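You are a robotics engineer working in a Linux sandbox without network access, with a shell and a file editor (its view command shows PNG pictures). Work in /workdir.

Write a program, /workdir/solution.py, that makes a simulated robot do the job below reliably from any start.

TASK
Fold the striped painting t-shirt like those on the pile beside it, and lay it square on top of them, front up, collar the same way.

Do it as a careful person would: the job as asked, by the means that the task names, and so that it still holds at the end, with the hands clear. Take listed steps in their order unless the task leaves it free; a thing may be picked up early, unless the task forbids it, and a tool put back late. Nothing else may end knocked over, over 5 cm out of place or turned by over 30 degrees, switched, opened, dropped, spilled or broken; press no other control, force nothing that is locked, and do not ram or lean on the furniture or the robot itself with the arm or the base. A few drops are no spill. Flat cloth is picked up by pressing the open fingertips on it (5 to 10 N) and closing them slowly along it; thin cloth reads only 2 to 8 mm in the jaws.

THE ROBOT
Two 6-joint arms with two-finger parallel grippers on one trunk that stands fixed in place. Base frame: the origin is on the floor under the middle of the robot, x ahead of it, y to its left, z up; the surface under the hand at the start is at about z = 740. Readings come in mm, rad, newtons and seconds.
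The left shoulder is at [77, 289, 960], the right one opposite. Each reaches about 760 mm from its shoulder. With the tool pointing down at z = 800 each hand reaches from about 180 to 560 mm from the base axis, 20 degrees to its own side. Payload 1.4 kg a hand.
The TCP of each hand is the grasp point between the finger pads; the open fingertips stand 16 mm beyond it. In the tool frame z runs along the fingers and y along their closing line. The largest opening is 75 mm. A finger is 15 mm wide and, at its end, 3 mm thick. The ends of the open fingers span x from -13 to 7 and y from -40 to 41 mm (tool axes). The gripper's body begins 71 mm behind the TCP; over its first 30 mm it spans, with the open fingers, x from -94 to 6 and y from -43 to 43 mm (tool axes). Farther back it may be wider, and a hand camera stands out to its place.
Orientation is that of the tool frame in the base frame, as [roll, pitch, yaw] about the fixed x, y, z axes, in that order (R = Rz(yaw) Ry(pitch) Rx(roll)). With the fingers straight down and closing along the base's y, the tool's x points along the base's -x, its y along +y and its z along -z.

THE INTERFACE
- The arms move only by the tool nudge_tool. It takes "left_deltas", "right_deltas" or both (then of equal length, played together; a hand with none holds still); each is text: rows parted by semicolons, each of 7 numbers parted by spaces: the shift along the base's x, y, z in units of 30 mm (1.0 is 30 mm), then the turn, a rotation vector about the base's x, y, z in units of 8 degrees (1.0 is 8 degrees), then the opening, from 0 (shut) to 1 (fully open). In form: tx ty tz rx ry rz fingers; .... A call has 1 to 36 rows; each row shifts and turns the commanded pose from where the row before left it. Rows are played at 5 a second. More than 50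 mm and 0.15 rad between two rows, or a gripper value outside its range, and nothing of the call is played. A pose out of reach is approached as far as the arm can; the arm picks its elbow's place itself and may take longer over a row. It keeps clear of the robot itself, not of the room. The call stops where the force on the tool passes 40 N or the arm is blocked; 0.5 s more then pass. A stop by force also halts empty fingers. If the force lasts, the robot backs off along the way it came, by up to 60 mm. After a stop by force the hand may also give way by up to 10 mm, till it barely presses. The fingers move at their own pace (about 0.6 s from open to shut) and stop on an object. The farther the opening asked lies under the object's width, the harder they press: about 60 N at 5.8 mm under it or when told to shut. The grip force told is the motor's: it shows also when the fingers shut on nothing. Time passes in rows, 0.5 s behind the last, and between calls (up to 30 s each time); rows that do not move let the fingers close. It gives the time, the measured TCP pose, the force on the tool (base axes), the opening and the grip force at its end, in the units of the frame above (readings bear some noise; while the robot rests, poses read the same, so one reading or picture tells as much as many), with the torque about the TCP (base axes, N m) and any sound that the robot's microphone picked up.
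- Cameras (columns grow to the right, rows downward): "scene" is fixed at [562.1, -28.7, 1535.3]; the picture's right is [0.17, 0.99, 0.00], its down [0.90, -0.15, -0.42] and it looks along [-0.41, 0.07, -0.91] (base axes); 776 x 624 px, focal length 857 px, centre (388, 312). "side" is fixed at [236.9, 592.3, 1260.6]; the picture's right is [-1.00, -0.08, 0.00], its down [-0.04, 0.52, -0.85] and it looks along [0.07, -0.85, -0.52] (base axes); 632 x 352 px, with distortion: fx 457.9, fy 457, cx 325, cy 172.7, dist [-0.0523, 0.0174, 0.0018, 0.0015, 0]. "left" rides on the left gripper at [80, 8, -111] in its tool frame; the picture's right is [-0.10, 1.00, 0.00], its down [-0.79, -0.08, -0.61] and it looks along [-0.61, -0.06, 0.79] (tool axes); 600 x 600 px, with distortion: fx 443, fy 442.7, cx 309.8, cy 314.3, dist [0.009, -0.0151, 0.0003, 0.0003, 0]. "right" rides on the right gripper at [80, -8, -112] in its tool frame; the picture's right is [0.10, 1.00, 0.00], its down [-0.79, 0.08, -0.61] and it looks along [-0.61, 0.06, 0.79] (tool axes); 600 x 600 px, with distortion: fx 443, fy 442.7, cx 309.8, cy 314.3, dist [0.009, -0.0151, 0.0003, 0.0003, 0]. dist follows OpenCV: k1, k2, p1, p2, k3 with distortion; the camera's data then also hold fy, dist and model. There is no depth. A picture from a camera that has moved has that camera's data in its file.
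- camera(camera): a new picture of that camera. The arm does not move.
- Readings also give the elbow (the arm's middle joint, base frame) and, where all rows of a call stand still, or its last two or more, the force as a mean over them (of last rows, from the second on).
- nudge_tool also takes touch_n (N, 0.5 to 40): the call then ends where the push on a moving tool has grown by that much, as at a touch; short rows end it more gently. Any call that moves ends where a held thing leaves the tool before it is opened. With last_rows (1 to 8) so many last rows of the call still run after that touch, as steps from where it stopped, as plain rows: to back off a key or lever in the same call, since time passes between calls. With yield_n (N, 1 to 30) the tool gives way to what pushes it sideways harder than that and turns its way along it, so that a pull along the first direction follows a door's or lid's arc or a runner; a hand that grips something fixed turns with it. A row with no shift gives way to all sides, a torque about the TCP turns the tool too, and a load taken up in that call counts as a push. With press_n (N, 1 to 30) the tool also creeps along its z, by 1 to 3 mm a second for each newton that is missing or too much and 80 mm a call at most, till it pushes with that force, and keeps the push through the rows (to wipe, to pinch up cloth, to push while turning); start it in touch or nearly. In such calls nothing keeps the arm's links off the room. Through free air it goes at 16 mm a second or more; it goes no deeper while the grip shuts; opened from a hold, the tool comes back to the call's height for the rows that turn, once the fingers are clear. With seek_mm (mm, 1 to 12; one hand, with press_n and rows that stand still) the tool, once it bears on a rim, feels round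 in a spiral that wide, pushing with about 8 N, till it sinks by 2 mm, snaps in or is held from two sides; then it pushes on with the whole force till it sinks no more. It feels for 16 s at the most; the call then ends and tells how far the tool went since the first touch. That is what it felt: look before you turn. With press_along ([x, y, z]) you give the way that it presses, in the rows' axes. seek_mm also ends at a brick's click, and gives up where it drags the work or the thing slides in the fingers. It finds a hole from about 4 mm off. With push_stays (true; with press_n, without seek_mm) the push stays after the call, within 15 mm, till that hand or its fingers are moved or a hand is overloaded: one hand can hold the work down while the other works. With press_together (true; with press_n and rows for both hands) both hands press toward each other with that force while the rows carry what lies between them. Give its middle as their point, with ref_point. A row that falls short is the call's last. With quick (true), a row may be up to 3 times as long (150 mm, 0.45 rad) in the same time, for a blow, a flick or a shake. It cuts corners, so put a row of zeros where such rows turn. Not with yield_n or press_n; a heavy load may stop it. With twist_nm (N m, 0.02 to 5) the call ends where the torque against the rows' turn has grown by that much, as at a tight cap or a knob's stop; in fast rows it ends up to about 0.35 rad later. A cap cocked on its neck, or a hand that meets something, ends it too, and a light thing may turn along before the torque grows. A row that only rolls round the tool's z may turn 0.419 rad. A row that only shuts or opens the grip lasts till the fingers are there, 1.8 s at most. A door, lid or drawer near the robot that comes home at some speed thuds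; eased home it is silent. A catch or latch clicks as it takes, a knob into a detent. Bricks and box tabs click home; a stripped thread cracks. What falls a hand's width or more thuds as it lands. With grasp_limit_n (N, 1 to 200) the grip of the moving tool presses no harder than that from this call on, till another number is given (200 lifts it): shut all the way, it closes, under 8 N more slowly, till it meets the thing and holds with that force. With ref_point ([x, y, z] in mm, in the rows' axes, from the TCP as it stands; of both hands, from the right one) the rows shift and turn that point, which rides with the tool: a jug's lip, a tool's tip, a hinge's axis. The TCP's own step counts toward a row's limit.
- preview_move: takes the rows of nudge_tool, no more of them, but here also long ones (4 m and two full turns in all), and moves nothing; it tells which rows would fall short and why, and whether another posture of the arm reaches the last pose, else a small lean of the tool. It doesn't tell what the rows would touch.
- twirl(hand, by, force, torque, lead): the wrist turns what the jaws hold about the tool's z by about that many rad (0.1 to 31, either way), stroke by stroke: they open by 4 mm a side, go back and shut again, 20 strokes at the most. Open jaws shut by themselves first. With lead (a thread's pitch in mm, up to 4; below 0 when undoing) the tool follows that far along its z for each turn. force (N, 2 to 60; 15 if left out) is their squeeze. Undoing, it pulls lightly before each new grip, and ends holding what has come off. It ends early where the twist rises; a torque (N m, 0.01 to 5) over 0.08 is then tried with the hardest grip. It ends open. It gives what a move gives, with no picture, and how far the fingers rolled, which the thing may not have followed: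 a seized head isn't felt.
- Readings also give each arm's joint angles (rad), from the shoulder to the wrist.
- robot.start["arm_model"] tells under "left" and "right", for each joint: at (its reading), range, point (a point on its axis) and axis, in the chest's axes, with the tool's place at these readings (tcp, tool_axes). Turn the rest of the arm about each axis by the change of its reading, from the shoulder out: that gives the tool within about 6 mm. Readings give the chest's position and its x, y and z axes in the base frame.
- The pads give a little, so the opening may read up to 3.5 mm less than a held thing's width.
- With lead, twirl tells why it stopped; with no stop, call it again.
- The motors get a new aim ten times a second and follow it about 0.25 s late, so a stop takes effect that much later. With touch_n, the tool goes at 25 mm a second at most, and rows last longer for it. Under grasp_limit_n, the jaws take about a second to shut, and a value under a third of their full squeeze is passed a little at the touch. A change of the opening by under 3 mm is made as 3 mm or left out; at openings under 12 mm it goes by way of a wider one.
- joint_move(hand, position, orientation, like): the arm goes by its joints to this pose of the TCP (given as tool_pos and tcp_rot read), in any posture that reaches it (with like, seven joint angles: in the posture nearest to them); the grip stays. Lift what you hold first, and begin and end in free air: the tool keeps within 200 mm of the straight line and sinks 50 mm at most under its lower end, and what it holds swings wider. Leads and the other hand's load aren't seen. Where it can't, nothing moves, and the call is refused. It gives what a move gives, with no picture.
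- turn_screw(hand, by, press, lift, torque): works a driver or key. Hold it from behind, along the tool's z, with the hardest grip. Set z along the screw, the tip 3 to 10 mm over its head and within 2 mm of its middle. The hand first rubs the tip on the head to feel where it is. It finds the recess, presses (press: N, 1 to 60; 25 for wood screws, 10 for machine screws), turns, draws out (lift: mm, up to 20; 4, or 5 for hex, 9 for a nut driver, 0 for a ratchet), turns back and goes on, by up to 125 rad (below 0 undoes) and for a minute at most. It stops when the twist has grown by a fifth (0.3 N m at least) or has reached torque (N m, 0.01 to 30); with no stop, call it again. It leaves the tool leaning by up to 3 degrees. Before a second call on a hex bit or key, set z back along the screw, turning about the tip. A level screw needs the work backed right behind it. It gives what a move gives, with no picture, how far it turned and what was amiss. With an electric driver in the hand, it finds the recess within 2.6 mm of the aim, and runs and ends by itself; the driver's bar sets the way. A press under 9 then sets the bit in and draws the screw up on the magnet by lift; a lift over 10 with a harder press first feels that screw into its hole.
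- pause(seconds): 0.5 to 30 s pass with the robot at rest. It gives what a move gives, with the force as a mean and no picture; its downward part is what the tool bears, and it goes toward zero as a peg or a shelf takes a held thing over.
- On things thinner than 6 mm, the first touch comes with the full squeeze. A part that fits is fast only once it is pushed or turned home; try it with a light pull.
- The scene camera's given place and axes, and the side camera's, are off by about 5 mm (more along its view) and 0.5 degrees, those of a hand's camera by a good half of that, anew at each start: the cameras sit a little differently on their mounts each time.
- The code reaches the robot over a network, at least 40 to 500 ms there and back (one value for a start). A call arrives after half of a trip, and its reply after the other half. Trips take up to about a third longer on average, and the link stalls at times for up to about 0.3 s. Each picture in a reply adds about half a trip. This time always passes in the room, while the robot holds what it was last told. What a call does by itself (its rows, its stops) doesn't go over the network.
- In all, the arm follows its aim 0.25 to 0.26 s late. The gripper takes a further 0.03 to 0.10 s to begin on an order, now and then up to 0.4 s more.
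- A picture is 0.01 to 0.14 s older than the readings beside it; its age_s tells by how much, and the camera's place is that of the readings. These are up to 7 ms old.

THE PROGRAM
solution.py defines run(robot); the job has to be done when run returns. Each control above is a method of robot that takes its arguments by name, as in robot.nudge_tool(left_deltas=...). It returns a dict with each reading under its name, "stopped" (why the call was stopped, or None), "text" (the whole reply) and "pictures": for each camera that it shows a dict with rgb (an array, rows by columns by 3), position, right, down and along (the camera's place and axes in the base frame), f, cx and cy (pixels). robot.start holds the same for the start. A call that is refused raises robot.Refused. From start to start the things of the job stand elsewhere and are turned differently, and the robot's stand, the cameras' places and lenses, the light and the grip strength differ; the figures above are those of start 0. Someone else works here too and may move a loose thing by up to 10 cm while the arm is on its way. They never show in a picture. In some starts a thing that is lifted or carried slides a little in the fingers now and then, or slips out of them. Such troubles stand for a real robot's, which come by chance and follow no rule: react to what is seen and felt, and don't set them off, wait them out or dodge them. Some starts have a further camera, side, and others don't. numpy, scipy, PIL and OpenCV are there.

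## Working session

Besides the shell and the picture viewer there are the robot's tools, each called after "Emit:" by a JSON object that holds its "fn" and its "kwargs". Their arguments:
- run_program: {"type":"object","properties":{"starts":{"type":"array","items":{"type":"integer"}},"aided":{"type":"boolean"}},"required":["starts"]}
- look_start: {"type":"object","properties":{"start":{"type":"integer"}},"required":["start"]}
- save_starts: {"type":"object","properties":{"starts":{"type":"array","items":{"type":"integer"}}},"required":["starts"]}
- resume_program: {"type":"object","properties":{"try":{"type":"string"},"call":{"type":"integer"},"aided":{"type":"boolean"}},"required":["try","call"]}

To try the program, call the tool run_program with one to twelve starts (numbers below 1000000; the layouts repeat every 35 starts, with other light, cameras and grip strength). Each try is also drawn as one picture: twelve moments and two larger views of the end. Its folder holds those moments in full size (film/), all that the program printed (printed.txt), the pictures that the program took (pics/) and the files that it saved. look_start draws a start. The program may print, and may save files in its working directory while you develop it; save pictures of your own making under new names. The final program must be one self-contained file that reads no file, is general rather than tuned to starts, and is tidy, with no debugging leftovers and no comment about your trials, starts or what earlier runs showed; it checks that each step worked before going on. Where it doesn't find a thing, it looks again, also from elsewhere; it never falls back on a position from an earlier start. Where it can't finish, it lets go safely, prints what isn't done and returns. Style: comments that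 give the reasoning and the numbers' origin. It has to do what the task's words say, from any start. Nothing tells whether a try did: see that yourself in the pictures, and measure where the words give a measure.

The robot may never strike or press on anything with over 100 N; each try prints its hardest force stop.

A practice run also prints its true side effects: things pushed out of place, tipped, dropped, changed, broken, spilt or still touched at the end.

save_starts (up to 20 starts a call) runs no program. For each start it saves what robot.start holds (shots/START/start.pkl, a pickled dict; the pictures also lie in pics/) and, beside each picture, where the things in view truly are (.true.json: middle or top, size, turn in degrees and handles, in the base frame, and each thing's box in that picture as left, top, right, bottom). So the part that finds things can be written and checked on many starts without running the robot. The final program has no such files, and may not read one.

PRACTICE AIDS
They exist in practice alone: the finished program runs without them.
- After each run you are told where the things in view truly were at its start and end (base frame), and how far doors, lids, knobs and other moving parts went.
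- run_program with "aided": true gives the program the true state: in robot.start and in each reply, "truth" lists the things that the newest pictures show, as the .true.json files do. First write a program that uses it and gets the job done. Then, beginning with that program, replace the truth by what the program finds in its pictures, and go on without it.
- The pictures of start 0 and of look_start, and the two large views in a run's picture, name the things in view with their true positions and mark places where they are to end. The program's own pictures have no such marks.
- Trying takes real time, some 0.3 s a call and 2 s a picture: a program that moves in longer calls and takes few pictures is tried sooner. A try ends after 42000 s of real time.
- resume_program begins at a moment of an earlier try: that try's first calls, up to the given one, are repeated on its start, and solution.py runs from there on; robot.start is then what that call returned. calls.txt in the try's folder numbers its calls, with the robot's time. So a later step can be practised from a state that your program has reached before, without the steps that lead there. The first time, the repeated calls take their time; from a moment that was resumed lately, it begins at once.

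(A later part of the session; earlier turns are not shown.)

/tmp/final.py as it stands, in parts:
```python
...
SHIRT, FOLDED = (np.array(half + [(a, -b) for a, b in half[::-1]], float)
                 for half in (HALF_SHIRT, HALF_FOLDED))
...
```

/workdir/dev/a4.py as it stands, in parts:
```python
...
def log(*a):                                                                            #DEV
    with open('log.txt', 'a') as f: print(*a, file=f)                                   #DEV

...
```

View /tmp/b.png

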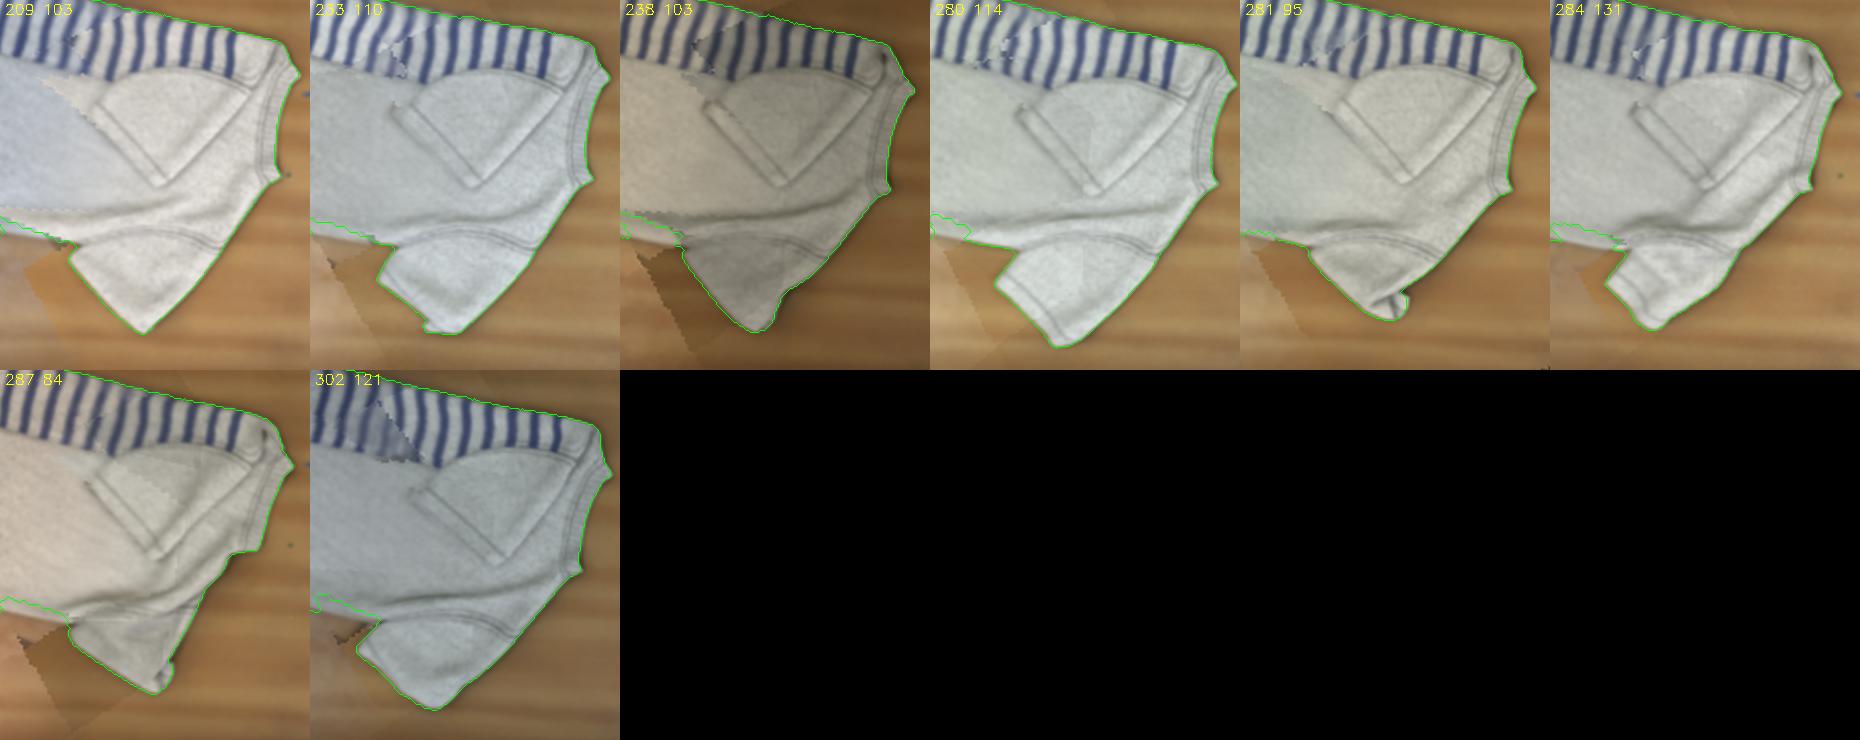

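```bash
cd /workdir; sed -n 238,395p dev/f12.py
```

```text
def slide_shirt(arms, pose, shift, inner):
    """Draw the flat shirt along under the open fingers, held as near the hem as the table
    allows. Friction holds the soft arms back by a twentieth of the way."""
    lines = [placed([(a, side) for a in range(28, 300, 4)], pose) for side in (135, -135)]
    spots = np.array([line[np.argmax(line[:, 0] + shift[0] > inner)] for line in lines])
    ends, low = spots + 1.05 * shift, TABLE + 7
    log('    SLIDE', shift, spots.ravel())                                               #DEV
    arms.move(aim(at(spots + [40, 0], 860), [-10, 10], -20, 0, 50), aim(at(spots, low + 20)),
              aim(at(spots, low), push=-5 * UP, rows=3), aim(), aim(at(ends, low), step=10), aim(),
              aim(at(ends, low + 20), push=0, rows=3), aim(at(ends + [70, 0], 880)), tag='slide')
    if DRY: TRUE[:2] += shift                                                            #DEV


def lay_down(length, drag):
    """(way, height) of the hands that lay a hanging cloth flat. It hangs as a chain whose
    pull is the friction (0.5) of the part that lies, and is dragged a little to stay taut."""
    part = np.array([0.06, 0.15, 0.26, 0.38, 0.5, 0.66])
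    pull, hanging = 0.5 * part * length, (1 - part) * length
    way = part * length + pull * np.arcsinh(hanging / pull) + drag * np.minimum(1, 2 * part)
    return zip(way, np.hypot(hanging, pull) - pull)


def trail(length, lift):
    """How far the end of a dragged strip trails the hands that hold it at the lift. It
    hangs as that chain does, with a friction of 0.6; its stiffness adds 32 mm."""
    hanging = np.arange(50, length - 5)
    pull = 0.6 * (length - hanging)
    return np.interp(lift, np.hypot(hanging, pull) - pull,
                     length - hanging + pull * np.arcsinh(hanging / pull)) + 32


# --------------------------------------------------------------------------------------
# Moving the pile
# --------------------------------------------------------------------------------------

TURN_Y = -205.0       # the pile is turned here, as far right as the left hand reaches it
# The fingertips push on the lower shirt, which bears the rest: at half its height, and
# 11 mm inside its outline, since the rounded edge gives no hold.
PILE_FOOT, PILE_INSET = TABLE + 11, 11.0


def skim(arms, legs):
    """Go close above the table, in legs of one or more goals. The arms sag by anything up to
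    a centimetre, while the tips have only 6 mm each way between digging into the table and
    riding over the lower shirt. So each leg is raised by what the readings show the last
    one to lack. Returns how far a further one would be raised."""
    lift = np.zeros((2, 10))
    for goals in legs:
        arms.move(*[(goal + lift, step, rows) for goal, step, rows in goals], tag='skim')
        log('    SKIM want', goals[-1][0][:, 2], 'lift', lift[:, 2], 'tips', arms.pose()[0].ravel())    #DEV
        lack = np.nan_to_num(goals[-1][0][:, 2] - arms.pose()[0][:, 2])
        lift[:, 2] = np.clip(lift[:, 2] + lack, -8, 14)
    return lift[:, 2]


def push_pile(arms, pile, goal):
    """The right hand pushes the pile sideways with both fingers, whose tips lead. Their
    face is 7 mm from the TCP."""
    way = np.sign(goal[1] - pile[1])

    def spot(pose, room, z, **more):
        tip = placed((3, -way * (pile[4] / 2 - PILE_INSET + 7 + room)), pose)
        return aim(at(tip, z), pose[2] - 90 * way, hand=RIGHT, **more)

    arms.move(spot(pile, 45, 900, pitch=0, roll=0, gap=OPEN), spot(pile, 40, 810, pitch=-15),
              spot(pile, 40, PILE_FOOT + 5, rows=3), tag='to push')
    poses = np.linspace(pile, goal, 2 + int(abs(goal[1] - pile[1]) / 50))
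    lift = skim(arms, [[spot(pile, 20, PILE_FOOT + 5, step=10)]]
                + [[spot(pose, 0, PILE_FOOT, step=18)] for pose in poses])[RIGHT]
    arms.move(spot(goal, 35, PILE_FOOT + lift + 12, step=20), spot(goal, 45, 880), tag='pushed')
    FAKE['pile'] = np.array(goal)                                                        #DEV


def carry_pile(arms, poses, squeeze):
    """Both hands clamp the pile by its sides and slide it through the poses. The left wrist
    cannot turn the upright side of its fingers to the pile. Their other sides slope by 30
    degrees, so that hand leans further than that, for its tips to lead."""
    def sides(pose, room, z, squeeze=0, **more):
        left, right = pose[4] / 2 - PILE_INSET + room + np.array([3, 7])
        push = np.outer([-squeeze, squeeze], at(heading(pose[2] + 90), 0))
        return aim(at(placed([(0, left), (0, -right)], pose), z),
                   pose[2] - np.array([172, 90]), [0, -12], [40, 0], [0, OPEN], push, **more)

    first, last = poses[0], poses[-1]
    # A pose every 6 degrees keeps the hands on their circle round the pile's middle.
    between = [a + (b - a) * part for a, b in zip(poses, poses[1:])
               for part in np.linspace(0, 1, 2 + int(abs(b - a)[2] / 6))[1:]]
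    arms.move(sides(first, 52, 900), sides(first, 38, 810), sides(first, 38, PILE_FOOT + 5, rows=3),
              tag='to clamp')
    # Under the squeeze the left hand is apt to ride up and the right one to sag.
    foot = PILE_FOOT + np.array([-2, 1])
    closing = [[sides(first, 19, PILE_FOOT + 5, step=10)], [sides(first, 0, foot, step=10)],
               [sides(first, 0, foot, squeeze, rows=3)]]
    sliding = [[sides(pose, 0, foot, squeeze, step=14) for pose in leg]
               for leg in np.array_split(between, 1 + len(between) // 6)]
    foot = foot + skim(arms, closing + sliding)
    # The pile's friction holds the soft arms back; the readings tell by how much.
    lag = at(arms.state[:, XYZ] - arms.pose()[0], 0)
    arms.move(aim(arms.state[:, XYZ] + lag, rows=2), aim(), tag='lag')
    pics(arms, 'scene', 'side'); truth('turned')                                         #DEV
    arms.move(sides(last, 0, foot, rows=3), sides(last, 34, foot + 3, step=12),
              sides(last, 42, 810), sides(last, 52, 890), tag='unclamp')
    FAKE['pile'] = np.array(last)                                                        #DEV


# --------------------------------------------------------------------------------------
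# The job
# --------------------------------------------------------------------------------------

class Job:
    """The steps in their order. Each looks for itself, so that it can be tried again."""

    def __init__(self, robot):
        self.arms = Arms(robot)
        self.pile = None      # where the pile was last seen
        self.home = None      # where it stood before it was moved
        self.frame = None     # where the first fold is laid: (x, y) at the collar, and angle
        self.strip = None     # the shirt's shape with both sides folded in
        self.region = None    # the map's cells that it takes, while it lies beside the pile
        self.inner = None     # the least x at which fingers press on the table
        self.squeeze = 4.0    # the force of the next clamp on the pile

    def attempt(self, step, tries=3):
        """Try a step till it works, letting go after each failure. A picture that lacks
        what is measured in it is such a failure too."""
        for _ in range(tries):
            try:
                return step()
            except (Trouble, self.arms.robot.Refused, ValueError, IndexError) as trouble:
                log('TROUBLE', step.__name__, repr(trouble)); pics(self.arms, 'scene', 'side', 'left', 'right')   #DEV
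                reason = str(trouble)
                let_go(self.arms)
        raise Trouble(reason)

    def grips(self, pose):
        """Two points of the right fold line, near the hem and near the shoulder. The fold
        comes to lie a few millimetres outside them."""
        return placed([(30, 4 - self.pile[4] / 2), (385, 11 - self.pile[4] / 2)], pose)

    def place_shirt(self):
        """Find both things, and slide the shirt till the hands reach its right fold line."""
        for _ in range(3):
            pose, views = find_shirt(self.arms)
            self.pile = find_pile(self.arms, filled(placed(SHIRT, pose)), self.pile)
            pile = placed(FOLDED * self.pile[3:], self.pile)
            if self.frame is None:
                # The table is taken to end 45 mm short of the nearest thing on it. The near
                # sleeve will reach 300 mm from the fold. Below x = 218 a hand would meet the
                # platform. The fold is laid askew, which brings its collar nearer.
                edge = min(placed(SHIRT, pose)[:, 0].min(), pile[:, 0].min()) - 45
                self.inner = max(218, edge + 20)
                self.frame = np.array([max(540, edge + 318), 0, -13])
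            shifts = np.moveaxis(np.mgrid[-140:141:4, -140:141:4], 0, -1).reshape(-1, 2)
            near, far = (grip + shifts - BASES[RIGHT, :2] for grip in self.grips(pose))
            room = placed(SHIRT, pose)[:, 1].min() + shifts[:, 1] - pile[:, 1].max()
            # The right hand presses well up to 570 mm out. The left wrist must stay 80 mm
            # short of the right arm's plane, where that elbow is, and within its own reach.
            beyond = dot(near, heading(angle_of(far) + 90).T)[:, 0]
```

```bash
cd /workdir; cat dev/a4_023.py; diff dev/a4_023.py dev/a4.py
```

```text
"""Fold a t-shirt like those on the pile beside it, and lay it square on top of them.

1. The hand cameras find the flat shirt and the pile. The shirt's outline, seen in several
   postures, also tells how far each hand truly is from its readings.
2. Both hands lift the shirt by one fold line and lay it down face down, that side folded in.
3. They fold the other side in, which leaves a strip as wide as the pile.
4. Cloth stays square only between two hands, and the left one does not reach the pile. So
   the pile is slid in line with the strip.
5. The strip is drawn on to the pile by its shoulders and folded in half there. A finished
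   packet would crumple where it is pinched, and leave its lowest layers behind.
6. The pile is slid back to where it stood.
"""
import contextlib
import re

import cv2
import numpy as np
from scipy.linalg import block_diag
from scipy.spatial.transform import Rotation
import os, time, pickle                                                                 #DEV
np.set_printoptions(suppress=True, precision=1, linewidth=200)                          #DEV
SID = int(os.getcwd().split('start')[-1].split('_')[0]) if 'start' in os.getcwd() else -1   #DEV
def log(*a):                                                                            #DEV
    with open('log.txt', 'a') as f: print(*a, file=f)                                   #DEV

# Units: mm, degrees and newtons. Whatever comes in pairs is in the order left, right.
HANDS = ("left", "right")
LEFT, RIGHT, BOTH = 0, 1, slice(None)
TABLE = 740.0       # height of the table top, from the robot's description
TIP = 16.0          # the fingertips stand this far beyond the TCP
OPEN = 75.0         # largest opening of the jaws, as described
CALL_ROWS = 36      # most rows of one call
UP = np.array([0.0, 0.0, 1.0])


class Trouble(Exception):
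    """A step did not work out; the message says what is wrong."""


def heading(angle):
    """Level unit vector at this angle from the base's x axis."""
    return np.array([np.cos(np.radians(angle)), np.sin(np.radians(angle))])


def angle_of(vector):
    """The reverse of heading."""
    return np.degrees(np.arctan2(vector[..., 1], vector[..., 0]))


def at(xy, z):
    """Level points lifted to the height z."""
    xy = np.asarray(xy, float)[..., :2]
    return np.concatenate([xy, np.broadcast_to(z, xy.shape[:-1])[..., None]], -1)


def dot(a, b):
    return (a * b).sum(-1, keepdims=True)


def unit(vector):
    return vector / np.sqrt(dot(vector, vector))


def spin(vector):
    """Rotation matrices for an array of rotation vectors (rad)."""
    matrices = Rotation.from_rotvec(np.reshape(vector, (-1, 3))).as_matrix()
    return matrices.reshape(np.shape(vector) + (3,))


# --------------------------------------------------------------------------------------
# A model of the arms, to choose hand orientations that reach and that keep clear
# --------------------------------------------------------------------------------------

# The state of a hand is a row of ten numbers: the fingertips' place, three angles, the gap
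# of the jaws and the force that it exerts. With yaw, pitch and roll at 0 the fingers point
# down and close along y. Pitch swings them forward, roll then swings them to the left.
XYZ, ANGLES, GAP, PUSH = slice(0, 3), slice(3, 6), 6, slice(7, 10)
FINGERS_DOWN = np.diag([-1.0, 1.0, -1.0])

BASES = np.array([[60.0, 300.0, 960.0], [60.0, -300.0, 960.0]])   # on the first joints' axes
UPPER_ARM, FOREARM = 264.0, 252.2
STIFFNESS = np.array([75, 70, 70, 20, 20, 10.0])  # N m/rad, measured by pressing on the table

# Balls (x, y, z, radius; tool axes) round the fingers, the gripper's body and its camera,
# from the robot's description. The radii up the arm are judged from pictures.
TOOL_BALLS = np.array([
    [-3, 0, 8, 22], [-15, 0, -25, 30], [-10, 28, -50, 22], [-10, -28, -50, 22],
    [-12, 22, -85, 24], [-12, -22, -85, 24], [-76, 22, -85, 24], [-76, -22, -85, 24],
    [-44, 0, -125, 34], [35, 0, -125, 10], [86, 0, -118, 24]], float)
RADII = np.r_[TOOL_BALLS[:, 3], 38, 36, 44, 38, 36, 40, 56, 47, 42]
FINGER_BALLS, HAND_BALLS = 4, 14         # so many of them make the fingers, and the whole hand
STAND_FRONT, STAND_TOP = 155.0, 850.0    # edge of the platform that carries the arms


def tool_axes(angles):
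    """Rotation matrices of the tool for an array of (yaw, pitch, roll)."""
    yaw, pitch, roll = np.reshape(angles, (-1, 3)).T
    turned = Rotation.from_euler("yxz", np.c_[-pitch, roll, yaw], degrees=True).as_matrix()
    return (turned @ FINGERS_DOWN).reshape(np.shape(angles) + (3,))


def posture(tcp, axes):
    """Inverse kinematics of both arms: a point on each joint's axis, those axes, and how
    far the joints stay inside their ranges (rad). Lengths and ranges are those of
    robot.start["arm_model"]."""
    x, z = axes[..., 0], axes[..., 2]
    wrist = tcp - 166 * z - 44 * x
    out = unit((wrist - BASES) * [1, 1, 0])
    across = np.cross(UP, out)
    link = unit(z - dot(z, across) * across)
    wrist_axis = np.cross(link, across)
    shoulder, fore = BASES + 20 * out, wrist - 74 * link

    def tilt(vector):
        return np.arctan2(dot(vector, out), vector[..., 2:])

    span = np.sqrt(dot(fore - shoulder, fore - shoulder))
    cosine = (UPPER_ARM ** 2 + span ** 2 - FOREARM ** 2) / (2 * UPPER_ARM * span)
    q2 = tilt(fore - shoulder) - np.arccos(np.clip(cosine, -1, 1))
    elbow = shoulder + UPPER_ARM * (np.sin(q2) * out + np.cos(q2) * UP)
    q3 = (tilt(fore - elbow) - q2 + 1.243) % (2 * np.pi) - 1
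    q4 = (tilt(link) - q2 - q3 + np.pi) % (2 * np.pi) - np.pi
    q5 = np.arcsin(dot(z, across))
    q6 = np.arctan2(dot(np.cross(wrist_axis, x), z), -dot(wrist_axis, x))
    slack = np.concatenate([2.0 - q2, q2 + 1.5, 2.85 - q3, 1.54 - abs(q4), 1.5 - abs(q5),
                            2.06 - abs(q6), (505 - span) / 100], -1)
    points = np.stack([BASES + 0 * out, shoulder, elbow, fore, wrist, wrist], -2)
    return points, np.stack([UP + 0 * out, across, across, across, wrist_axis, z], -2), slack


def levers_of(tcp, axes):
    """The joints' axes, and how far the TCP moves (mm/rad) as each of them turns."""
    points, joint_axes, _ = posture(tcp, axes)
    return joint_axes, np.cross(joint_axes, tcp[..., None, :] - points)


# Each joint stands a little off its reading. The TCP is still read well in front of its own
# shoulder, and the worse the more the posture differs from this one.
HOME_LEVERS = levers_of(np.array([[430.0, 280, 850], [430.0, -280, 850]]),
                        np.array([FINGERS_DOWN] * 2))[1]


class Arms:
    """Plays paths of both hands, given as true fingertip places."""

    def __init__(self, robot):
        self.robot = robot
        self.reading = robot.start
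        # What the readings miss, for each hand: six joint offsets (rad), a shift in base
        # axes, and a shift of the camera on its mount. They are found from pictures.
        self.errors = np.zeros((2, 12))
        self.holding = False
        self.resume(self.widths())

    def measured(self):
        """TCPs and tool axes as the motors tell them."""
        tcp = np.array([self.reading[hand + "_tool_pos"] for hand in HANDS], float)
        angles = [self.reading[hand + "_tcp_rot"] for hand in HANDS]
        return tcp, Rotation.from_euler("xyz", angles).as_matrix()

    def widths(self):
        return np.array([self.reading[hand + "_width"] for hand in HANDS])

    def misreading(self, joint_axes, levers):
        """True less read turn and TCP. Pictures tell little of a plain shift in height."""
        offsets = self.errors[:, :6, None]
        shift = (offsets * (levers - HOME_LEVERS)).sum(-2) + at(self.errors[:, 6:9], 0)
        return (offsets * joint_axes).sum(-2), shift

    def pose(self):
        """True fingertip places and tool axes."""
        tcp, axes = self.measured()
        turn, shift = self.misreading(*levers_of(tcp, axes))
        axes = spin(turn) @ axes
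        return tcp + shift + TIP * axes[..., 2], axes

    def resume(self, gaps):
        """Go on from where the hands are, as the robot does at the start and after a stop."""
        self.sent = self.measured()
        tips, axes = self.pose()
        pitch, roll, yaw = Rotation.from_matrix(axes @ FINGERS_DOWN).as_euler("yxz", degrees=True).T
        self.state = np.c_[tips, yaw, -pitch, roll, np.clip(gaps, 0, OPEN), 0 * tips]

    def command(self, states):
        """The poses to ask for. The joints are springs, so a push is made by
        asking for the pose that they will give way from under just that force."""
        axes = tool_axes(states[..., ANGLES])
        tcp = states[..., XYZ] - TIP * axes[..., 2]
        joint_axes, levers = levers_of(tcp, axes)
        turn, shift = self.misreading(joint_axes, levers)
        tip_levers = levers + np.cross(joint_axes, TIP * axes[..., None, :, 2])
        give = dot(tip_levers / 1000, states[..., None, PUSH]) / STIFFNESS[:, None]
        return (tcp - shift + (give * levers).sum(-2),
                spin((give * joint_axes).sum(-2) - turn) @ axes)

    def clearances(self, states):
        """Room left at the joint limits (0.01 rad), and to the platform, the table and the
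        other arm (mm)."""
        tcp, axes = self.command(states)
        points, joint_axes, slack = posture(tcp, axes)
        shoulder, elbow, fore, wrist = (points[..., k, :] for k in (1, 2, 3, 4))
        bulge = np.cross(unit(fore - elbow), joint_axes[..., 1, :])   # the forearm is bowed
        links = [wrist, wrist + 66 * joint_axes[..., 4, :], fore]
        links += [fore + k * ((elbow - fore) / 4 + 15 * bulge) for k in (1, 2, 3)]
        links += [elbow + k * (shoulder - elbow) / 4 for k in (0, 1, 2)]
        tool = tcp[..., None, :] + TOOL_BALLS[:, :3] @ np.swapaxes(axes, -1, -2)
        balls = np.concatenate([tool, np.stack(links, -2)], -2)
        apart = balls[..., LEFT, :, None, :] - balls[..., RIGHT, None, :, :]
        between = (np.sqrt((apart ** 2).sum(-1)) - RADII[:, None] - RADII).min(-1)
        hand, body = balls[..., :HAND_BALLS, :], TOOL_BALLS[FINGER_BALLS:]
        ahead, above = hand[..., 0] - STAND_FRONT, hand[..., 2] - STAND_TOP
        stand = np.where((ahead > 0) & (above > 0), np.hypot(ahead, above),
                         np.maximum(ahead, above)) - RADII[:HAND_BALLS]
        upward = tool_axes(states[..., ANGLES])[..., 2, :]
        table = states[..., 2:3] - TABLE + upward @ (body[:, :3] - TIP * UP).T - body[:, 3]
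        flat = states.shape[:-2] + (-1,)
        return 100 * slack.reshape(flat), stand.reshape(flat), table.reshape(flat), between

    def ease(self, path, tied=True, spare=0):
        """Turn the hands along a path as little and as smoothly as reach and clearance
        allow (Gauss-Newton). A tied path goes on from the present state; one that is not
        is turned all alike."""
        count = len(path)
        # Open or pressing fingers near the table keep their yaw, and above all their roll.
        low = (path[..., 2] < TABLE + 20) & (path[..., GAP] > 0) | (path[..., PUSH] @ UP < 0)
        weights = np.where(low[..., None], [10.0, 1.0, 400.0], 1.0)
        steps = (np.eye(count) - np.eye(count, k=-1))[0 if tied else 1:]
        stay = np.diag(weights.ravel()) + np.kron(steps.T @ steps, np.eye(6)) * (6 if tied else 1e4)
        probes = np.r_[np.zeros((1, 6)), np.eye(6) / 2].reshape(7, 1, 2, 3)

        def shortfalls(changes, parting):
            trial = np.repeat(path[None], len(changes), 0)
            trial[..., ANGLES] += changes
            # The margins cover the centimetre by which the soft arms miss their aim.
            margins = (8, 12 + spare, 14, 16 + spare)
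            rooms = zip(self.clearances(trial), margins, (14, 7, 7, parting))
            return np.concatenate([weight * np.maximum(margin - room, 0)
                                   for room, margin, weight in rooms], -1)

        change = np.zeros(count * 6)
        # Reach comes first: the arms are parted only once both have a sensible posture.
        for parting in (0, 0, 0, 0.5, 1, 2) + (4,) * 14:
            lack = shortfalls(change.reshape(count, 2, 3) + probes, parting)
            slope = (2 * (lack[1:] - lack[0])).transpose(1, 0, 2)
            normal = stay + block_diag(*(slope @ slope.transpose(0, 2, 1)))
            step = np.linalg.solve(normal, stay @ change + (slope @ lack[0, ..., None]).ravel())
            trials = change - np.outer([1, 0.5, 0.2, 0.05], np.clip(step, -15, 15))
            costs = (shortfalls(trials.reshape(-1, count, 2, 3), parting) ** 2).sum((1, 2))
            change = trials[np.argmin(costs + (trials @ stay * trials).sum(1))]
        eased = path.copy()
        eased[..., ANGLES] += change.reshape(count, 2, 3)
        return eased

    def plan(self, goals):
        """States, one for each row, from the present one through the goals. A row turns by
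        8 degrees at most."""
        path = [self.state]
        for goal, step, rows in goals:
            way = np.nan_to_num(goal - path[-1])
            rows = max(rows, np.linalg.norm(way[:, XYZ], axis=1).max() / step,
                       np.linalg.norm(way[:, ANGLES], axis=1).max() / 8)
            rows = int(np.ceil(rows))
            path += list(path[-1] + way * np.linspace(1 / rows, 1, rows)[:, None, None])
        return np.array(path[1:])

    def rows_for(self, path, split=True):
        """A path as rows of nudge_tool (row, hand, 7 numbers), and each row's place in it."""
        rows, places = [], []
        tcp, axes = self.sent
        for place, (goal_tcp, goal_axes) in enumerate(zip(*self.command(path))):
            shift = goal_tcp - tcp
            turn = Rotation.from_matrix(goal_axes @ np.swapaxes(axes, 1, 2)).as_rotvec()
            # A row may be 50 mm and 0.15 rad long; its units are 30 mm and 8 degrees.
            parts = 1 + split * int(max(np.linalg.norm(shift, axis=1).max() / 49.5,
                                        np.linalg.norm(turn, axis=1).max() / 0.148))
            rows += [np.c_[shift / 30 / parts, np.degrees(turn) / 8 / parts,
                           np.clip(path[place, :, GAP] / OPEN, 0, 1)]] * parts
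            places += [place] * parts
            tcp, axes = goal_tcp, goal_axes
        return np.array(rows), places

    def objection(self, path):
        """Whether a path would fall short. Where room is tight, the robot's preview decides."""
        _, stand, _, between = self.clearances(path)
        if min(stand.min(), between.min()) > 40:
            return False
        # The preview takes long rows, but no more of them than a move does.
        sparse, _ = self.rows_for(path[::-1 - len(path) // CALL_ROWS][::-1], split=False)
        text = self.robot.preview_move(**as_text(sparse))["text"]
        if "fall short" in text: log('   PREVIEW', text[:300])                           #DEV
        return "fall short" in text

    def move(self, *goals, tag=''):
        """Go through the goals. Each time the robot finds the way too tight, beforehand or
        on the way, the rest is eased again with more room to spare."""
        path, spare = self.plan(goals), 0
        for _ in range(7):
            eased = self.ease(path, spare=spare)
            if spare < 20 and self.objection(eased):
                spare += 11
                continue
            rooms = [r.min(-1) for r in self.clearances(eased)]; self.tag = tag          #DEV
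            bad = any(r.min() < m for r, m in zip(rooms, (2, 3, 5, 8)))                  #DEV
            log('!!' if bad else '..', tag, 'slack/stand/table/gap', np.array([r.min() for r in rooms]).round(), 'spare', spare, 'of', len(path), 'end', eased[-1][:, :6].round().ravel())  #DEV
            cut = self.play(eased)
            if cut is None:
                return
            path = eased[min(cut + 1, len(path) - 1):]
            if "would meet" in self.reading["text"]:
                spare += 11
                if spare > 45:
                    break
        raise Trouble("a place is out of reach")

    def play(self, path):
        """Play a path. A row that falls short, or cloth that gives way between closing
        fingers, ends a call without harm: then the place where it ended is returned."""
        rows, places = self.rows_for(path)
        for first in range(0, len(rows), CALL_ROWS):
            t0 = time.time()                                                             #DEV
            self.reading = self.robot.nudge_tool(**as_text(rows[first:first + CALL_ROWS]))
            r = self.reading; ex = [l for l in r['text'].split('\n') if l and not l.startswith(('time_s', 'left_', 'right_', 'chest', 'left joints', 'right joints', 'stops so', 'truth'))]  #DEV
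            log('[%s] rows %d t=%.1f real %.0f' % (self.tag, len(rows[first:first + 36]), r['time_s'], time.time() - t0), 'STOPPED ' + r['stopped'] if r['stopped'] else '', ex or '')   #DEV
            stopped = self.reading["stopped"] or ""
            end = re.search(r"(?:stopped in|out of reach.*?) row (\d+)",
                            stopped + self.reading["text"])
            if stopped or end:
                cut = places[min(first + int(end[1]), len(rows)) - 1] if end else 0
                self.resume(path[cut, :, GAP])
                log('     CUT', cut, 'tips', self.pose()[0].ravel(), 'w', self.widths())   #DEV
                if stopped and "left the tool" not in stopped:
                    raise Trouble("a move was stopped: " + stopped)
                if not stopped and path[cut, :, PUSH].any():      # the push is still asked for
                    self.sent, self.state = self.command(path[cut]), path[cut]
            else:
                cut = None
            # Jaws that have lost the cloth read 0.0.
            if self.holding and self.widths().min() < 0.4:
                self.resume(0 * self.widths())
                raise Trouble("the shirt slipped out of the fingers")
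            if cut is not None:
                return cut
        self.sent, self.state = self.command(path[-1]), path[-1]
        log('     off', (self.pose()[0] - self.state[:, XYZ]).ravel(), 'F', r['left_contact_force'], r['right_contact_force'], 'w', self.widths())   #DEV
        return None


def as_text(rows):
    """Rows as the arguments of nudge_tool."""
    return {hand + "_deltas": ";".join(" ".join("%.4f" % x for x in row) for row in rows[:, k])
            for k, hand in enumerate(HANDS)}


def aim(tip=None, yaw=None, pitch=None, roll=None, gap=None, push=None, hand=BOTH,
        step=45.0, rows=1):
    """A goal for Arms.move. What is left out stays as it is. Step is the longest way of
    one row (0.2 s), and rows is the least number of them."""
    goal = np.full((2, 10), np.nan)
    for column, value in zip((XYZ, 3, 4, 5, GAP, PUSH), (tip, yaw, pitch, roll, gap, push)):
        if value is not None:
            goal[hand, column] = value
    return goal, step, rows


136a137,154
> def balls_of(tcp, axes):
>     """The middles of the balls that stand for both arms, and the slack of their joints."""
>     points, joint_axes, slack = posture(tcp, axes)
>     shoulder, elbow, fore, wrist = (points[..., k, :] for k in (1, 2, 3, 4))
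>     bulge = np.cross(unit(fore - elbow), joint_axes[..., 1, :])   # the forearm is bowed
>     links = [wrist, wrist + 66 * joint_axes[..., 4, :], fore]
>     links += [fore + k * ((elbow - fore) / 4 + 15 * bulge) for k in (1, 2, 3)]
>     links += [elbow + k * (shoulder - elbow) / 4 for k in (0, 1, 2)]
>     tool = tcp[..., None, :] + TOOL_BALLS[:, :3] @ np.swapaxes(axes, -1, -2)
>     return np.concatenate([tool, np.stack(links, -2)], -2), slack
> 
> 
> def room_between(balls):
>     """For each ball of the left arm, the distance to the right arm."""
>     apart = balls[..., LEFT, :, None, :] - balls[..., RIGHT, None, :, :]
>     return (np.sqrt((apart ** 2).sum(-1)) - RADII[:, None] - RADII).min(-1)
> 
> 
199,209c217,222
<         tcp, axes = self.command(states)
<         points, joint_axes, slack = posture(tcp, axes)
<         shoulder, elbow, fore, wrist = (points[..., k, :] for k in (1, 2, 3, 4))
<         bulge = np.cross(unit(fore - elbow), joint_axes[..., 1, :])   # the forearm is bowed
<         links = [wrist, wrist + 66 * joint_axes[..., 4, :], fore]
<         links += [fore + k * ((elbow - fore) / 4 + 15 * bulge) for k in (1, 2, 3)]
<         links += [elbow + k * (shoulder - elbow) / 4 for k in (0, 1, 2)]
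<         tool = tcp[..., None, :] + TOOL_BALLS[:, :3] @ np.swapaxes(axes, -1, -2)
<         balls = np.concatenate([tool, np.stack(links, -2)], -2)
<         apart = balls[..., LEFT, :, None, :] - balls[..., RIGHT, None, :, :]
<         between = (np.sqrt((apart ** 2).sum(-1)) - RADII[:, None] - RADII).min(-1)
---
>         balls, slack = balls_of(*self.command(states))
>         # The robot checks the poses asked for, but the arms can touch only where they truly
>         # are. There half the usual margin is enough, as the balls are drawn on the large side.
>         axes = tool_axes(states[..., ANGLES])
>         true_balls, _ = balls_of(states[..., XYZ] - TIP * axes[..., 2], axes)
>         between = np.minimum(room_between(balls), room_between(true_balls) + 8)
214,215c227
<         upward = tool_axes(states[..., ANGLES])[..., 2, :]
<         table = states[..., 2:3] - TABLE + upward @ (body[:, :3] - TIP * UP).T - body[:, 3]
---
>         table = states[..., 2:3] - TABLE + axes[..., 2, :] @ (body[:, :3] - TIP * UP).T - body[:, 3]
```

```bash
cd /workdir; cat dev/h8.py; echo; sed -n 1,200p runs/026_start284/log.txt | cut -c1-220 | grep -v TRUTH | tail -32
```

```text
import glob,re,numpy as np,sys,cv2,os
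num=lambda s:[float(x) for x in re.findall(r'-?\d+\.?\d*',s)]
ims=[]; cams=sys.argv[2].split(',') if len(sys.argv)>2 else []
for d in sorted(glob.glob(sys.argv[1])):
    L=open(d+'/log.txt').read().split('\n')
    i=max(k for k,l in enumerate(L) if l.startswith('    edges'))
    e=num(L[i]); s0=num([l for l in L[:i] if 'SHAPE' in l][-1]); a=np.radians(s0[0]); al=np.array([-np.sin(a),np.cos(a)])
    c=np.array(e[2:4])@al-s0[1]
    print(d[5:8],d[-3:],'flaps',e[4:6],'cuff from collar %.0f'%c,'w',s0[-5:],'ang %.0f'%s0[0], [l.strip()[:60] for l in L if 'leant' in l or 'TROUBLE' in l])
    im=cv2.imread(sorted(glob.glob(d+'/top*_shape.png'))[0]); H,W=im.shape[:2]
    px=lambda x,y:(int(W-1-(y+720)),int(H-1-(x-130)))
    p=px(600,250); col=[im[p[1]:p[1]+370,p[0]:p[0]+310]]
    for cam in cams:
        sc=sorted(glob.glob(d+'/pics/*_scene.png'))[1]; n=int(os.path.basename(sc)[:3])
        f=[g for k in (n-1,n,n+1) for g in glob.glob(d+'/pics/%03d_%s.png'%(k,cam))]
        col.append(cv2.resize(cv2.imread(f[0]),(310,310 if cam=='left' else 250),interpolation=cv2.INTER_AREA) if f else np.zeros((310 if cam=='left' else 250,310,3),np.uint8))
    t=np.vstack(col); cv2.putText(t,d[-3:]+' %.0f'%c,(4,14),0,0.5,(0,255,255),1); ims.append(t)
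n=5 if len(ims)==10 else 6
while len(ims)%n: ims.append(0*ims[0])
cv2.imwrite('/tmp/b.png',np.vstack([np.hstack(ims[i:i+n]) for i in range(0,len(ims),n)]))

.. see pile slack/stand/table/gap [  8. 236. 337. 430.] spare 0 of 2 end [ 360.  240. 1000.  -45.    0.    0.  348. -440. 1045.   90.  -20.    0.]
[see pile] rows 2 t=40.6 real 2  
     off [-2.  -3.7 -4.8 -1.6  3.3 -0.9] F [-0.9, -0.7, -0.7] [-1.9, 0.2, -0.5] w [73.1 73.1]
    PILE [ 326.4 -370.     2.3  225.5  184.7] meant [ 328.4 -369.7    1.4  228.9  185.3] agree 0.82 1.00 stripes [-14.  22.  62.  20.]
    PLACE [  0 -24] lack [18.1  0.   0.   8.3  0. ]
    pinch [216.3 -38.5 565.9  23.9] [ -1.9 -25.1  -0.   19.8  27.8   0.1]
.. hover slack/stand/table/gap [ 5. 35. 79. 16.] spare 0 of 16 end [218. -43. 784.  -2. -24.   0. 565.  23. 780.  20.  34.   1.]
[hover] rows 16 t=45.2 real 9  
     off [-0.1 -0.2 -1.2  0.6 -1.6 -3.9] F [-4.6, 6.0, 2.3] [-4.0, -3.0, -0.2] w [44.9 44.9]
    HOVER [174.7  42.8   9. ] agree 0.29 0.99
.. pinch slack/stand/table/gap [19. 24. 43. 16.] spare 0 of 16 end [220. -45. 748.  -2. -25.  -0. 566.  22. 744.  20.  28.   0.]
[pinch] rows 16 t=51.6 real 140  
     off [-3.4  2.8 -0.4  1.5  1.4 -2.7] F [1.3, 0.5, 9.0] [-4.0, -1.9, 11.5] w [3.1 2.7]
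    GRIP [3.1 2.7] lag [ 1.3  1.7 -0.2 -0.5]
.. R0 slack/stand/table/gap [ 6. 37. 62. 19.] spare 0 of 23 end [ 293.  352. 1095.  -80.   -1.   22.  212.    4. 1095.  -50.   -2.   17.]
[R0] rows 25 t=57.6 real 169  
     off [-4.  -6.3 -4.7  5.2 10.5 -2.9] F [0.1, -4.9, 1.5] [2.1, 2.2, -1.0] w [2.9 2.5]
.. R1 slack/stand/table/gap [  7. 161.  92. 144.] spare 0 of 20 end [ 620.  348.  762. -103.   -3.    5.  540.    0.  762.  -76.   -3.    4.]
[R1] rows 20 t=62.4 real 107  
     off [-3.9 -4.6 -1.4 -0.3 10.   6.8] F [-15.8, -1.9, 0.4] [-7.0, -1.3, 0.2] w [2.9 2.5]
.. release slack/stand/table/gap [  8. 331.  90. 176.] spare 0 of 4 end [ 620.  348.  832. -105.   -6.    7.  540.    0.  832.  -78.   -5.    6.]
[release] rows 4 t=63.9 real 23  
     off [-2.6  0.5 -6.7 -3.6  2.3 -3.7] F [15.1, 0.7, -0.2] [5.7, 2.9, -1.4] w [27.9 27.5]
.. look slack/stand/table/gap [  7. 252. 167. 190.] spare 0 of 20 end [ 494.  401. 1000. -104.   -5.    3.  388.  -57. 1000.   77.    5.   -4.]
[look] rows 21 t=69.2 real 11  
     off [ 0.1 -3.  -3.9 -0.4 -1.9 -2.4] F [2.9, 0.8, 1.1] [7.7, 6.4, 4.9] w [0. 0.]
.. look slack/stand/table/gap [  7. 252. 330. 258.] spare 0 of 1 end [ 494.  401. 1000. -104.   -4.    3.  388.  -57. 1000.   78.    3.   -5.]
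[look] rows 1 t=71.0 real 2  
     off [-0.8 -2.1 -3.6 -1.  -1.5 -2.6] F [-0.3, 0.6, -0.5] [2.6, 1.2, 1.4] w [74.5 74.5]
    seen 0.98 area 105324
    SHAPE angle -13.0 ends [ 74.5 506.7] corners [301.1 140.6 548.4  95.3] [295.4 503.6 546.8 504.2] widths [217.8 316.9 250.3 251.1 248.8]
    edges [397.9 411.9 271.2 148.6] flaps [ 70.  135.6]
```

```bash
cd /workdir; cat > dev/h9.py <<'E'
import glob,re,numpy as np,sys
num=lambda s:[float(x) for x in re.findall(r'-?\d+\.?\d*',s)]
R=[]
for d in sorted(glob.glob('runs/01[789]_*')+glob.glob('runs/02[02345]_*')):
    try: L=open(d+'/log.txt').read().split('\n')
    except: continue
    ii=[k for k,l in enumerate(L) if l.startswith('    edges')]
    if not ii: continue
    i=ii[0]
    e=num(L[i]); s0=num([l for l in L[:i] if 'SHAPE' in l][-1]); a=np.radians(s0[0]); al=np.array([-np.sin(a),np.cos(a)])
    c=np.array(e[2:4])@al-s0[1]
    j=[k for k,l in enumerate(L[:i]) if l.startswith('    pinch')][-1]
    p=num(L[j]); hv=[l for l in L[j:i] if l.startswith('    HOVER')]
    h=num(hv[0]) if hv else [0,0,0]
    g=num([l for l in L[j:i] if 'GRIP' in l][-1])
    pe=num([l for l in L[j:i] if ' pinch slack' in l][-1].split('end')[1])
    sh=[l for l in L[:i] if l.startswith('    SHIRT')][-1]; err=num(sh)[5:]
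    R.append([int(d[5:8]),int(d.split('start')[1][:3]),c,h[2],pe[4],pe[10],pe[9]-h[2],g[0],g[1],g[4],g[5],pe[6],pe[7],s0[-5],s0[-4]]+err[6:12]+err[:6])
R=np.array(R); names='run st cuff pose Lp Rp Ryaw wL wR lagx lagy Rx Ry w0 w1 r1 r2 r3 r4 r5 r6 l1 l2 l3 l4 l5 l6'.split()
np.set_printoptions(suppress=True,precision=1,linewidth=200)
for r in R[np.argsort(R[:,2])]: print(r[:15])
for k,n in enumerate(names): print(n,'%.2f'%np.corrcoef(R[:,2],R[:,k])[0,1],end='; ')
E
python3 dev/h9.py
```

```text
[ 19.  235.  102.9 -10.9 -11.   32.   10.9   3.6   3.4   0.6  -2.3 579.    8.  246.5 315.2]
[ 24.  320.  103.3  23.1 -41.   28.   15.9   3.4   3.4  -1.2  -0.9 534.   51.  265.9 320.6]
[ 22.  280.  103.5   8.1 -19.   27.   10.9   3.    3.2  -1.6  -0.2 567.  -17.  261.  313.1]
[ 23.  241.  103.8   3.1 -29.   25.    9.9   3.2   3.2  -0.2  -0.3 564.   14.  261.9 314.9]
[ 17.  195.  103.9  16.8 -23.   24.   10.2   3.    2.9  -1.9  -2.7 555.   -3.  266.1 322.6]
[ 22.  305.  104.3 -10.9 -11.   32.   10.9   3.    3.2  -0.8  -2.5 580.    8.  265.6 312.3]
[ 19.  227.  104.4  19.5 -34.   27.   18.5   3.    3.8  -0.3   0.5 544.   39.  266.9 316.7]
[ 25.  280.  104.7   8.1 -19.   25.    9.9   3.    3.1  -1.1  -0.3 566.  -16.  258.6 316.6]
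[ 19.  236.  106.7  -0.6 -21.   24.   10.6   3.1   3.2   0.   -1.8 556.   -3.  258.6 317.7]
[ 20.  280.  106.7   7.9 -19.   24.   10.1   3.    3.1  -0.6  -0.  566.  -16.  258.4 317.3]
[ 17.  199.  106.9  15.7 -30.   23.   10.3   2.9   3.2  -0.6  -1.  557.  -17.  266.8 327. ]
[ 19.  243.  107.3  -5.5 -25.   23.   10.5   3.    2.8  -0.8  -1.8 584.  -85.  263.  321.6]
[ 20.  304.  107.4  15.8 -29.   23.   10.2   3.1   3.2  -0.5  -1.6 557.  -16.  258.2 318.6]
[ 20.  305.  107.6 -10.9 -11.   32.   10.9   3.    3.2  -2.3  -4.5 580.    8.  263.4 316.6]
[ 20.  262.  108.1  18.6 -34.   26.   19.4   5.7   3.1  -0.8  -1.9 543.   37.  261.9 319.8]
[ 24.  233.  108.2   2.  -30.   19.   10.    3.    3.5   0.2  -1.3 559.  -34.  258.1 317.4]
[  20.   282.   108.8  -10.9  -29.    15.     9.9    3.2    3.2   -0.9   -1.3  569.  -101.   262.5  319.8]
[ 20.  293.  109.   12.9 -26.   24.   10.1   3.    3.4   0.1  -0.9 564.  -33.  251.2 316.6]
[ 19.  239.  109.1  16.2 -27.   30.   11.8   3.2   2.9  -5.6  -3.9 558.    1.  255.6 321.2]
[ 22.  239.  109.2  16.  -27.   30.   11.    3.2   2.7  -4.1  -2.6 557.   -1.  267.9 323. ]
[ 22.  320.  109.4  22.7 -41.   27.   12.3   3.1   3.1  -0.6  -0.5 535.   49.  265.8 324. ]
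[ 17.  188.  109.9  13.5 -24.   25.    9.5   3.2   3.2  -0.9  -0.3 565.  -35.  266.7 330.5]
[ 17.  196.  109.9   3.1 -26.   26.    9.9   3.4   3.4   0.   -0.3 570.  -12.  264.3 327.7]
[ 23.  280.  110.2   8.2 -20.   24.    9.8   3.4   3.2  -0.1  -0.1 566.  -14.  237.6 317.4]
[  23.   229.   110.4  -12.2   -5.    24.    10.2    3.3    3.3   -0.8   -2.2  619.  -142.   243.1  319.6]
[ 24.  323.  110.5   3.2 -22.   24.    9.8   3.1   3.4  -1.2  -1.5 575.  -17.  257.6 321.8]
[ 22.  316.  110.6   0.6 -30.   18.   10.4   3.2   3.2  -0.5   0.8 564.  -86.  246.9 324.5]
[ 20.  276.  111.    3.5 -27.   26.   11.5   2.9   3.4  -0.1  -3.  565.   17.  260.9 319.5]
[ 18.  222.  111.1  -4.7 -20.   27.   10.7   3.2   2.8   0.7  -1.9 574.   -9.  256.2 325.4]
[  18.   212.   111.2  -11.   -31.    16.    10.     3.2    3.2    1.9   -0.3  567.  -105.   264.8  326.7]
[ 19.  237.  111.3   0.4 -21.   19.    9.6   3.6   2.9  -0.7  -2.3 584.  -71.  257.1 321.8]
[ 17.  190.  111.5  20.4 -31.   24.   17.6   3.1   3.1  -1.7  -1.6 541.   29.  266.9 330.1]
[ 22.  237.  112.4   0.2 -23.   17.    9.8   3.2   3.2   0.2  -0.8 578.  -70.  262.9 327.6]
[ 19.  256.  113.    4.4 -26.   25.   10.6   3.5   3.1  -0.7  -1.9 572.   -6.  259.8 321.4]
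[ 17.  206.  113.1   1.  -26.   28.   11.    3.    4.5  -1.2  -1.5 569.   20.  266.8 329.5]
[ 17.  209.  113.2  12.4 -21.   24.   10.6   3.3   3.3  -0.9  -0.2 561.   11.  267.2 329. ]
[ 18.  224.  113.7  -8.4 -21.   23.    9.4   3.5   3.1  -0.2  -1.3 568.  -36.  270.2 326.5]
[ 18.  217.  114.4  13.7 -26.   27.   11.3   3.2   3.2  -1.1  -0.9 564.   26.  268.9 331.5]
[ 18.  216.  115.1   2.7 -27.   25.   10.3   3.1   2.7  -1.   -1.4 576.  -20.  262.7 326.7]
[ 25.  316.  115.3   0.5 -29.   18.    9.5   3.2   3.2   0.1   0.9 565.  -87.  257.1 328.3]
[ 25.  163.  115.4   1.8 -31.   18.   10.2   3.    3.    0.2   1.4 559.  -34.  259.6 322.2]
[ 24.  319.  115.5   8.8 -25.   28.   11.2   3.1   2.9  -0.4  -0.9 566.   19.  260.9 330. ]
[ 25.  233.  115.6   1.7 -31.   18.   10.3   3.    3.   -0.9  -0.8 558.  -35.  260.3 319. ]
[  18.   226.   115.6   -9.9  -20.    19.     9.9    3.1    3.1    1.4   -0.4  577.  -102.   257.   329.8]
[ 23.  319.  115.6   8.8 -25.   26.   10.2   3.3   3.   -0.3  -0.5 567.   19.  255.1 327.2]
[ 24.  241.  115.7   3.6 -28.   26.   11.4   3.4   3.2   0.8  -0.6 564.   18.  260.5 323.2]
[ 18.  214.  115.9   9.3 -25.   25.   10.7   3.4   6.6   0.9  -3.  566.   20.  256.9 330.7]
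[ 18.  218.  116.2   3.  -23.   21.   11.    3.1   3.1  -0.3  -1.9 571.  -20.  259.5 331. ]
[ 23.  323.  116.7   3.2 -22.   23.    9.8   3.1   3.4  -1.1  -2.2 575.  -17.  248.3 323.7]
[ 23.  237.  116.8  -0.2 -22.   18.   10.2   3.6   3.2   0.6  -0.6 580.  -73.  263.4 327.3]
[ 22.  238.  118.7   0.4 -19.   19.    9.6   3.4   2.9   1.5  -0.7 577.  -65.  255.6 324.7]
[  22.   318.   119.3    4.6  -24.    15.    10.4    3.1    3.1   -1.3   -0.9  583.  -126.   254.7  330. ]
[  18.   213.   120.1    3.8  -26.    14.    10.2    3.1    3.1    1.4    1.7  577.  -131.   254.   329.9]
[  17.   207.   120.4  -10.   -24.    10.    10.     2.9    3.2    0.6   -0.9  575.  -200.   261.3  333.3]
[ 18.  211.  120.8   0.6 -31.   18.   10.4   4.8   3.3   2.    0.1 564.  -90.  258.6 334.5]
[ 20.  288.  121.4   2.4 -23.   22.   10.6   3.2   2.9  -0.6  -1.9 572.  -23.  251.1 331. ]
[ 17.  184.  121.5   0.7  -9.   35.   12.3   3.3   3.5   0.5  -2.3 617.  -20.  259.7 338. ]
[ 23.  284.  123.2   9.1 -25.   26.    9.9   3.1   3.1  -1.1  -1.6 568.   20.  254.6 330.5]
[ 18.  221.  123.2   3.7 -29.   25.   10.3   3.5   3.2  -0.5  -0.9 569.   -8.  257.1 331.7]
[  18.   220.   124.    -4.4  -19.    20.    10.4    3.     2.9    0.3   -2.   590.  -101.   259.5  332.4]
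[  17.   205.   125.3    1.2  -16.    21.     9.8    6.4    3.2    1.3   -0.1  590.  -108.   255.6  331.3]
[  19.   248.   125.8    4.4  -32.    12.     9.6    2.7    3.1    0.3   -0.4  569.  -127.   249.5  334.5]
[ 23.  302.  126.2  -5.7 -15.   16.   10.7   3.3   3.2   0.5   0.8 564.  -52.  242.1 323.2]
[ 20.  281.  126.3   0.9 -31.   18.   10.1   3.1   3.1  -1.5   0.5 567.  -85.  243.3 331. ]
[ 22.  323.  126.5   3.  -24.   22.   11.    3.1   2.8  -0.2  -1.7 571.  -15.  250.2 327.6]
[ 17.  180.  127.1  22.8 -41.   28.   13.2   6.6   2.9  -2.5  -2.6 536.   50.  261.9 336.2]
[ 24.  302.  127.5  -5.8 -14.   14.    9.8   3.2   3.3   2.2   1.4 563.  -51.  245.1 328. ]
[ 20.  302.  127.6  -5.4 -16.   15.    9.4   3.3   3.3   3.1   1.9 565.  -52.  242.1 331.1]
[ 23.  316.  127.9   0.7 -29.   18.   10.3   3.    3.2  -0.1  -0.3 566.  -87.  244.5 332.1]
[  17.   193.   129.4  -20.2   -7.    18.    10.2    3.4    2.9    1.3   -1.9  606.  -203.   262.9  335.7]
[ 24.  209.  133.2  13.  -19.   28.   11.    3.1   3.1  -1.7  -0.3 564.   14.  247.4 326.9]
[ 19.  241.  133.3   3.2 -28.   25.    9.8   2.9   3.   -0.7  -0.2 563.   14.  251.4 329.4]
[ 25.  281.  133.8   0.9 -31.   18.   10.1   3.4   3.1  -1.3   0.1 568.  -86.  253.7 333.5]
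[ 25.  209.  134.1  12.8 -21.   27.   10.2   3.3   3.1  -1.7  -0.4 563.   13.  248.4 325.3]
[  19.   229.   134.2  -12.1   -5.    24.    10.1    3.     3.    -2.1   -0.7  618.  -142.   253.2  335.7]
[ 25.  287.  134.9  13.8 -27.   27.   10.2   3.1   2.9  -0.4   0.3 558.   27.  248.  320.7]
[ 22.  302.  135.1  -5.8 -15.   15.    9.8   3.2   3.2   2.9   1.4 562.  -52.  235.1 326.1]
[ 24.  287.  135.1  13.4 -27.   26.   10.6   3.1   3.1   0.3  -1.  558.   24.  250.3 329.3]
[ 23.  287.  136.   13.1 -29.   25.   12.9   3.4   3.1  -1.   -1.6 557.   24.  242.5 327.5]
[ 19.  238.  136.6   0.7 -19.   20.   10.3   3.1   2.9   1.3   0.2 578.  -65.  249.8 326.6]
[ 19.  233.  137.    2.1 -31.   18.    9.9   3.    3.   -1.   -0.5 559.  -33.  249.  329.7]
[ 23.  233.  138.    1.8 -31.   18.    9.2   3.    3.   -0.4  -0.4 560.  -34.  242.  327.9]
[ 20.  287.  138.5  13.6 -29.   26.   13.4   3.6   3.1   0.1  -0.8 558.   27.  240.1 326.7]
[ 25.  302.  138.7  -5.8 -14.   14.    9.8   3.    3.2   0.7   1.7 563.  -52.  230.4 326.6]
[ 22.  319.  141.6   9.1 -25.   26.   10.9   3.5   3.1  -0.1  -0.4 567.   21.  245.9 324.5]
[ 24.  238.  143.5   0.9 -19.   23.   10.1   3.4   3.1   1.4   0.5 578.  -66.  243.4 327.6]
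[ 25.  238.  143.9   0.7 -19.   23.   10.3   3.4   2.9   1.4  -0.  577.  -65.  248.8 324. ]
[ 24.  316.  144.2   0.6 -29.   18.   10.4   3.    3.    0.9  -0.2 565.  -88.  238.5 327. ]
[ 24.  284.  144.6   9.2 -24.   27.   10.8   3.1   2.9  -1.2  -1.2 565.   18.  239.3 327.3]
[ 23.  238.  144.7   0.6 -19.   20.   10.4   3.4   3.1   1.1  -0.1 578.  -64.  238.6 322.1]
[ 20.  284.  144.9   8.7 -25.   25.   10.3   3.4   2.9  -1.9  -1.2 566.   19.  237.1 328.8]
[ 24.  281.  146.9   1.  -31.   18.   10.    3.7   3.1  -1.9   0.  567.  -84.  242.5 327.3]
[ 22.  233.  148.    1.8 -30.   18.    9.2   3.2   3.   -0.6   0.8 560.  -34.  233.9 323. ]
[ 25.  284.  150.7   8.8 -26.   27.   10.2   3.6   2.7  -0.8   0.7 565.   20.  237.5 318.4]
run 0.32; st 0.12; cuff 1.00; pose -0.08; Lp 0.05; Rp -0.25; Ryaw -0.21; wL 0.08; wR -0.21; lagx 0.18; lagy 0.40; Rx 0.09; Ry -0.14; w0 -0.74; w1 0.42; r1 0.32; r2 0.16; r3 0.39; r4 0.32; r5 -0.21; r6 0.07; l1 -0.06; l2 -0.12; l3 0.10; l4 -0.05; l5 0.19; l6 0.07; 
```

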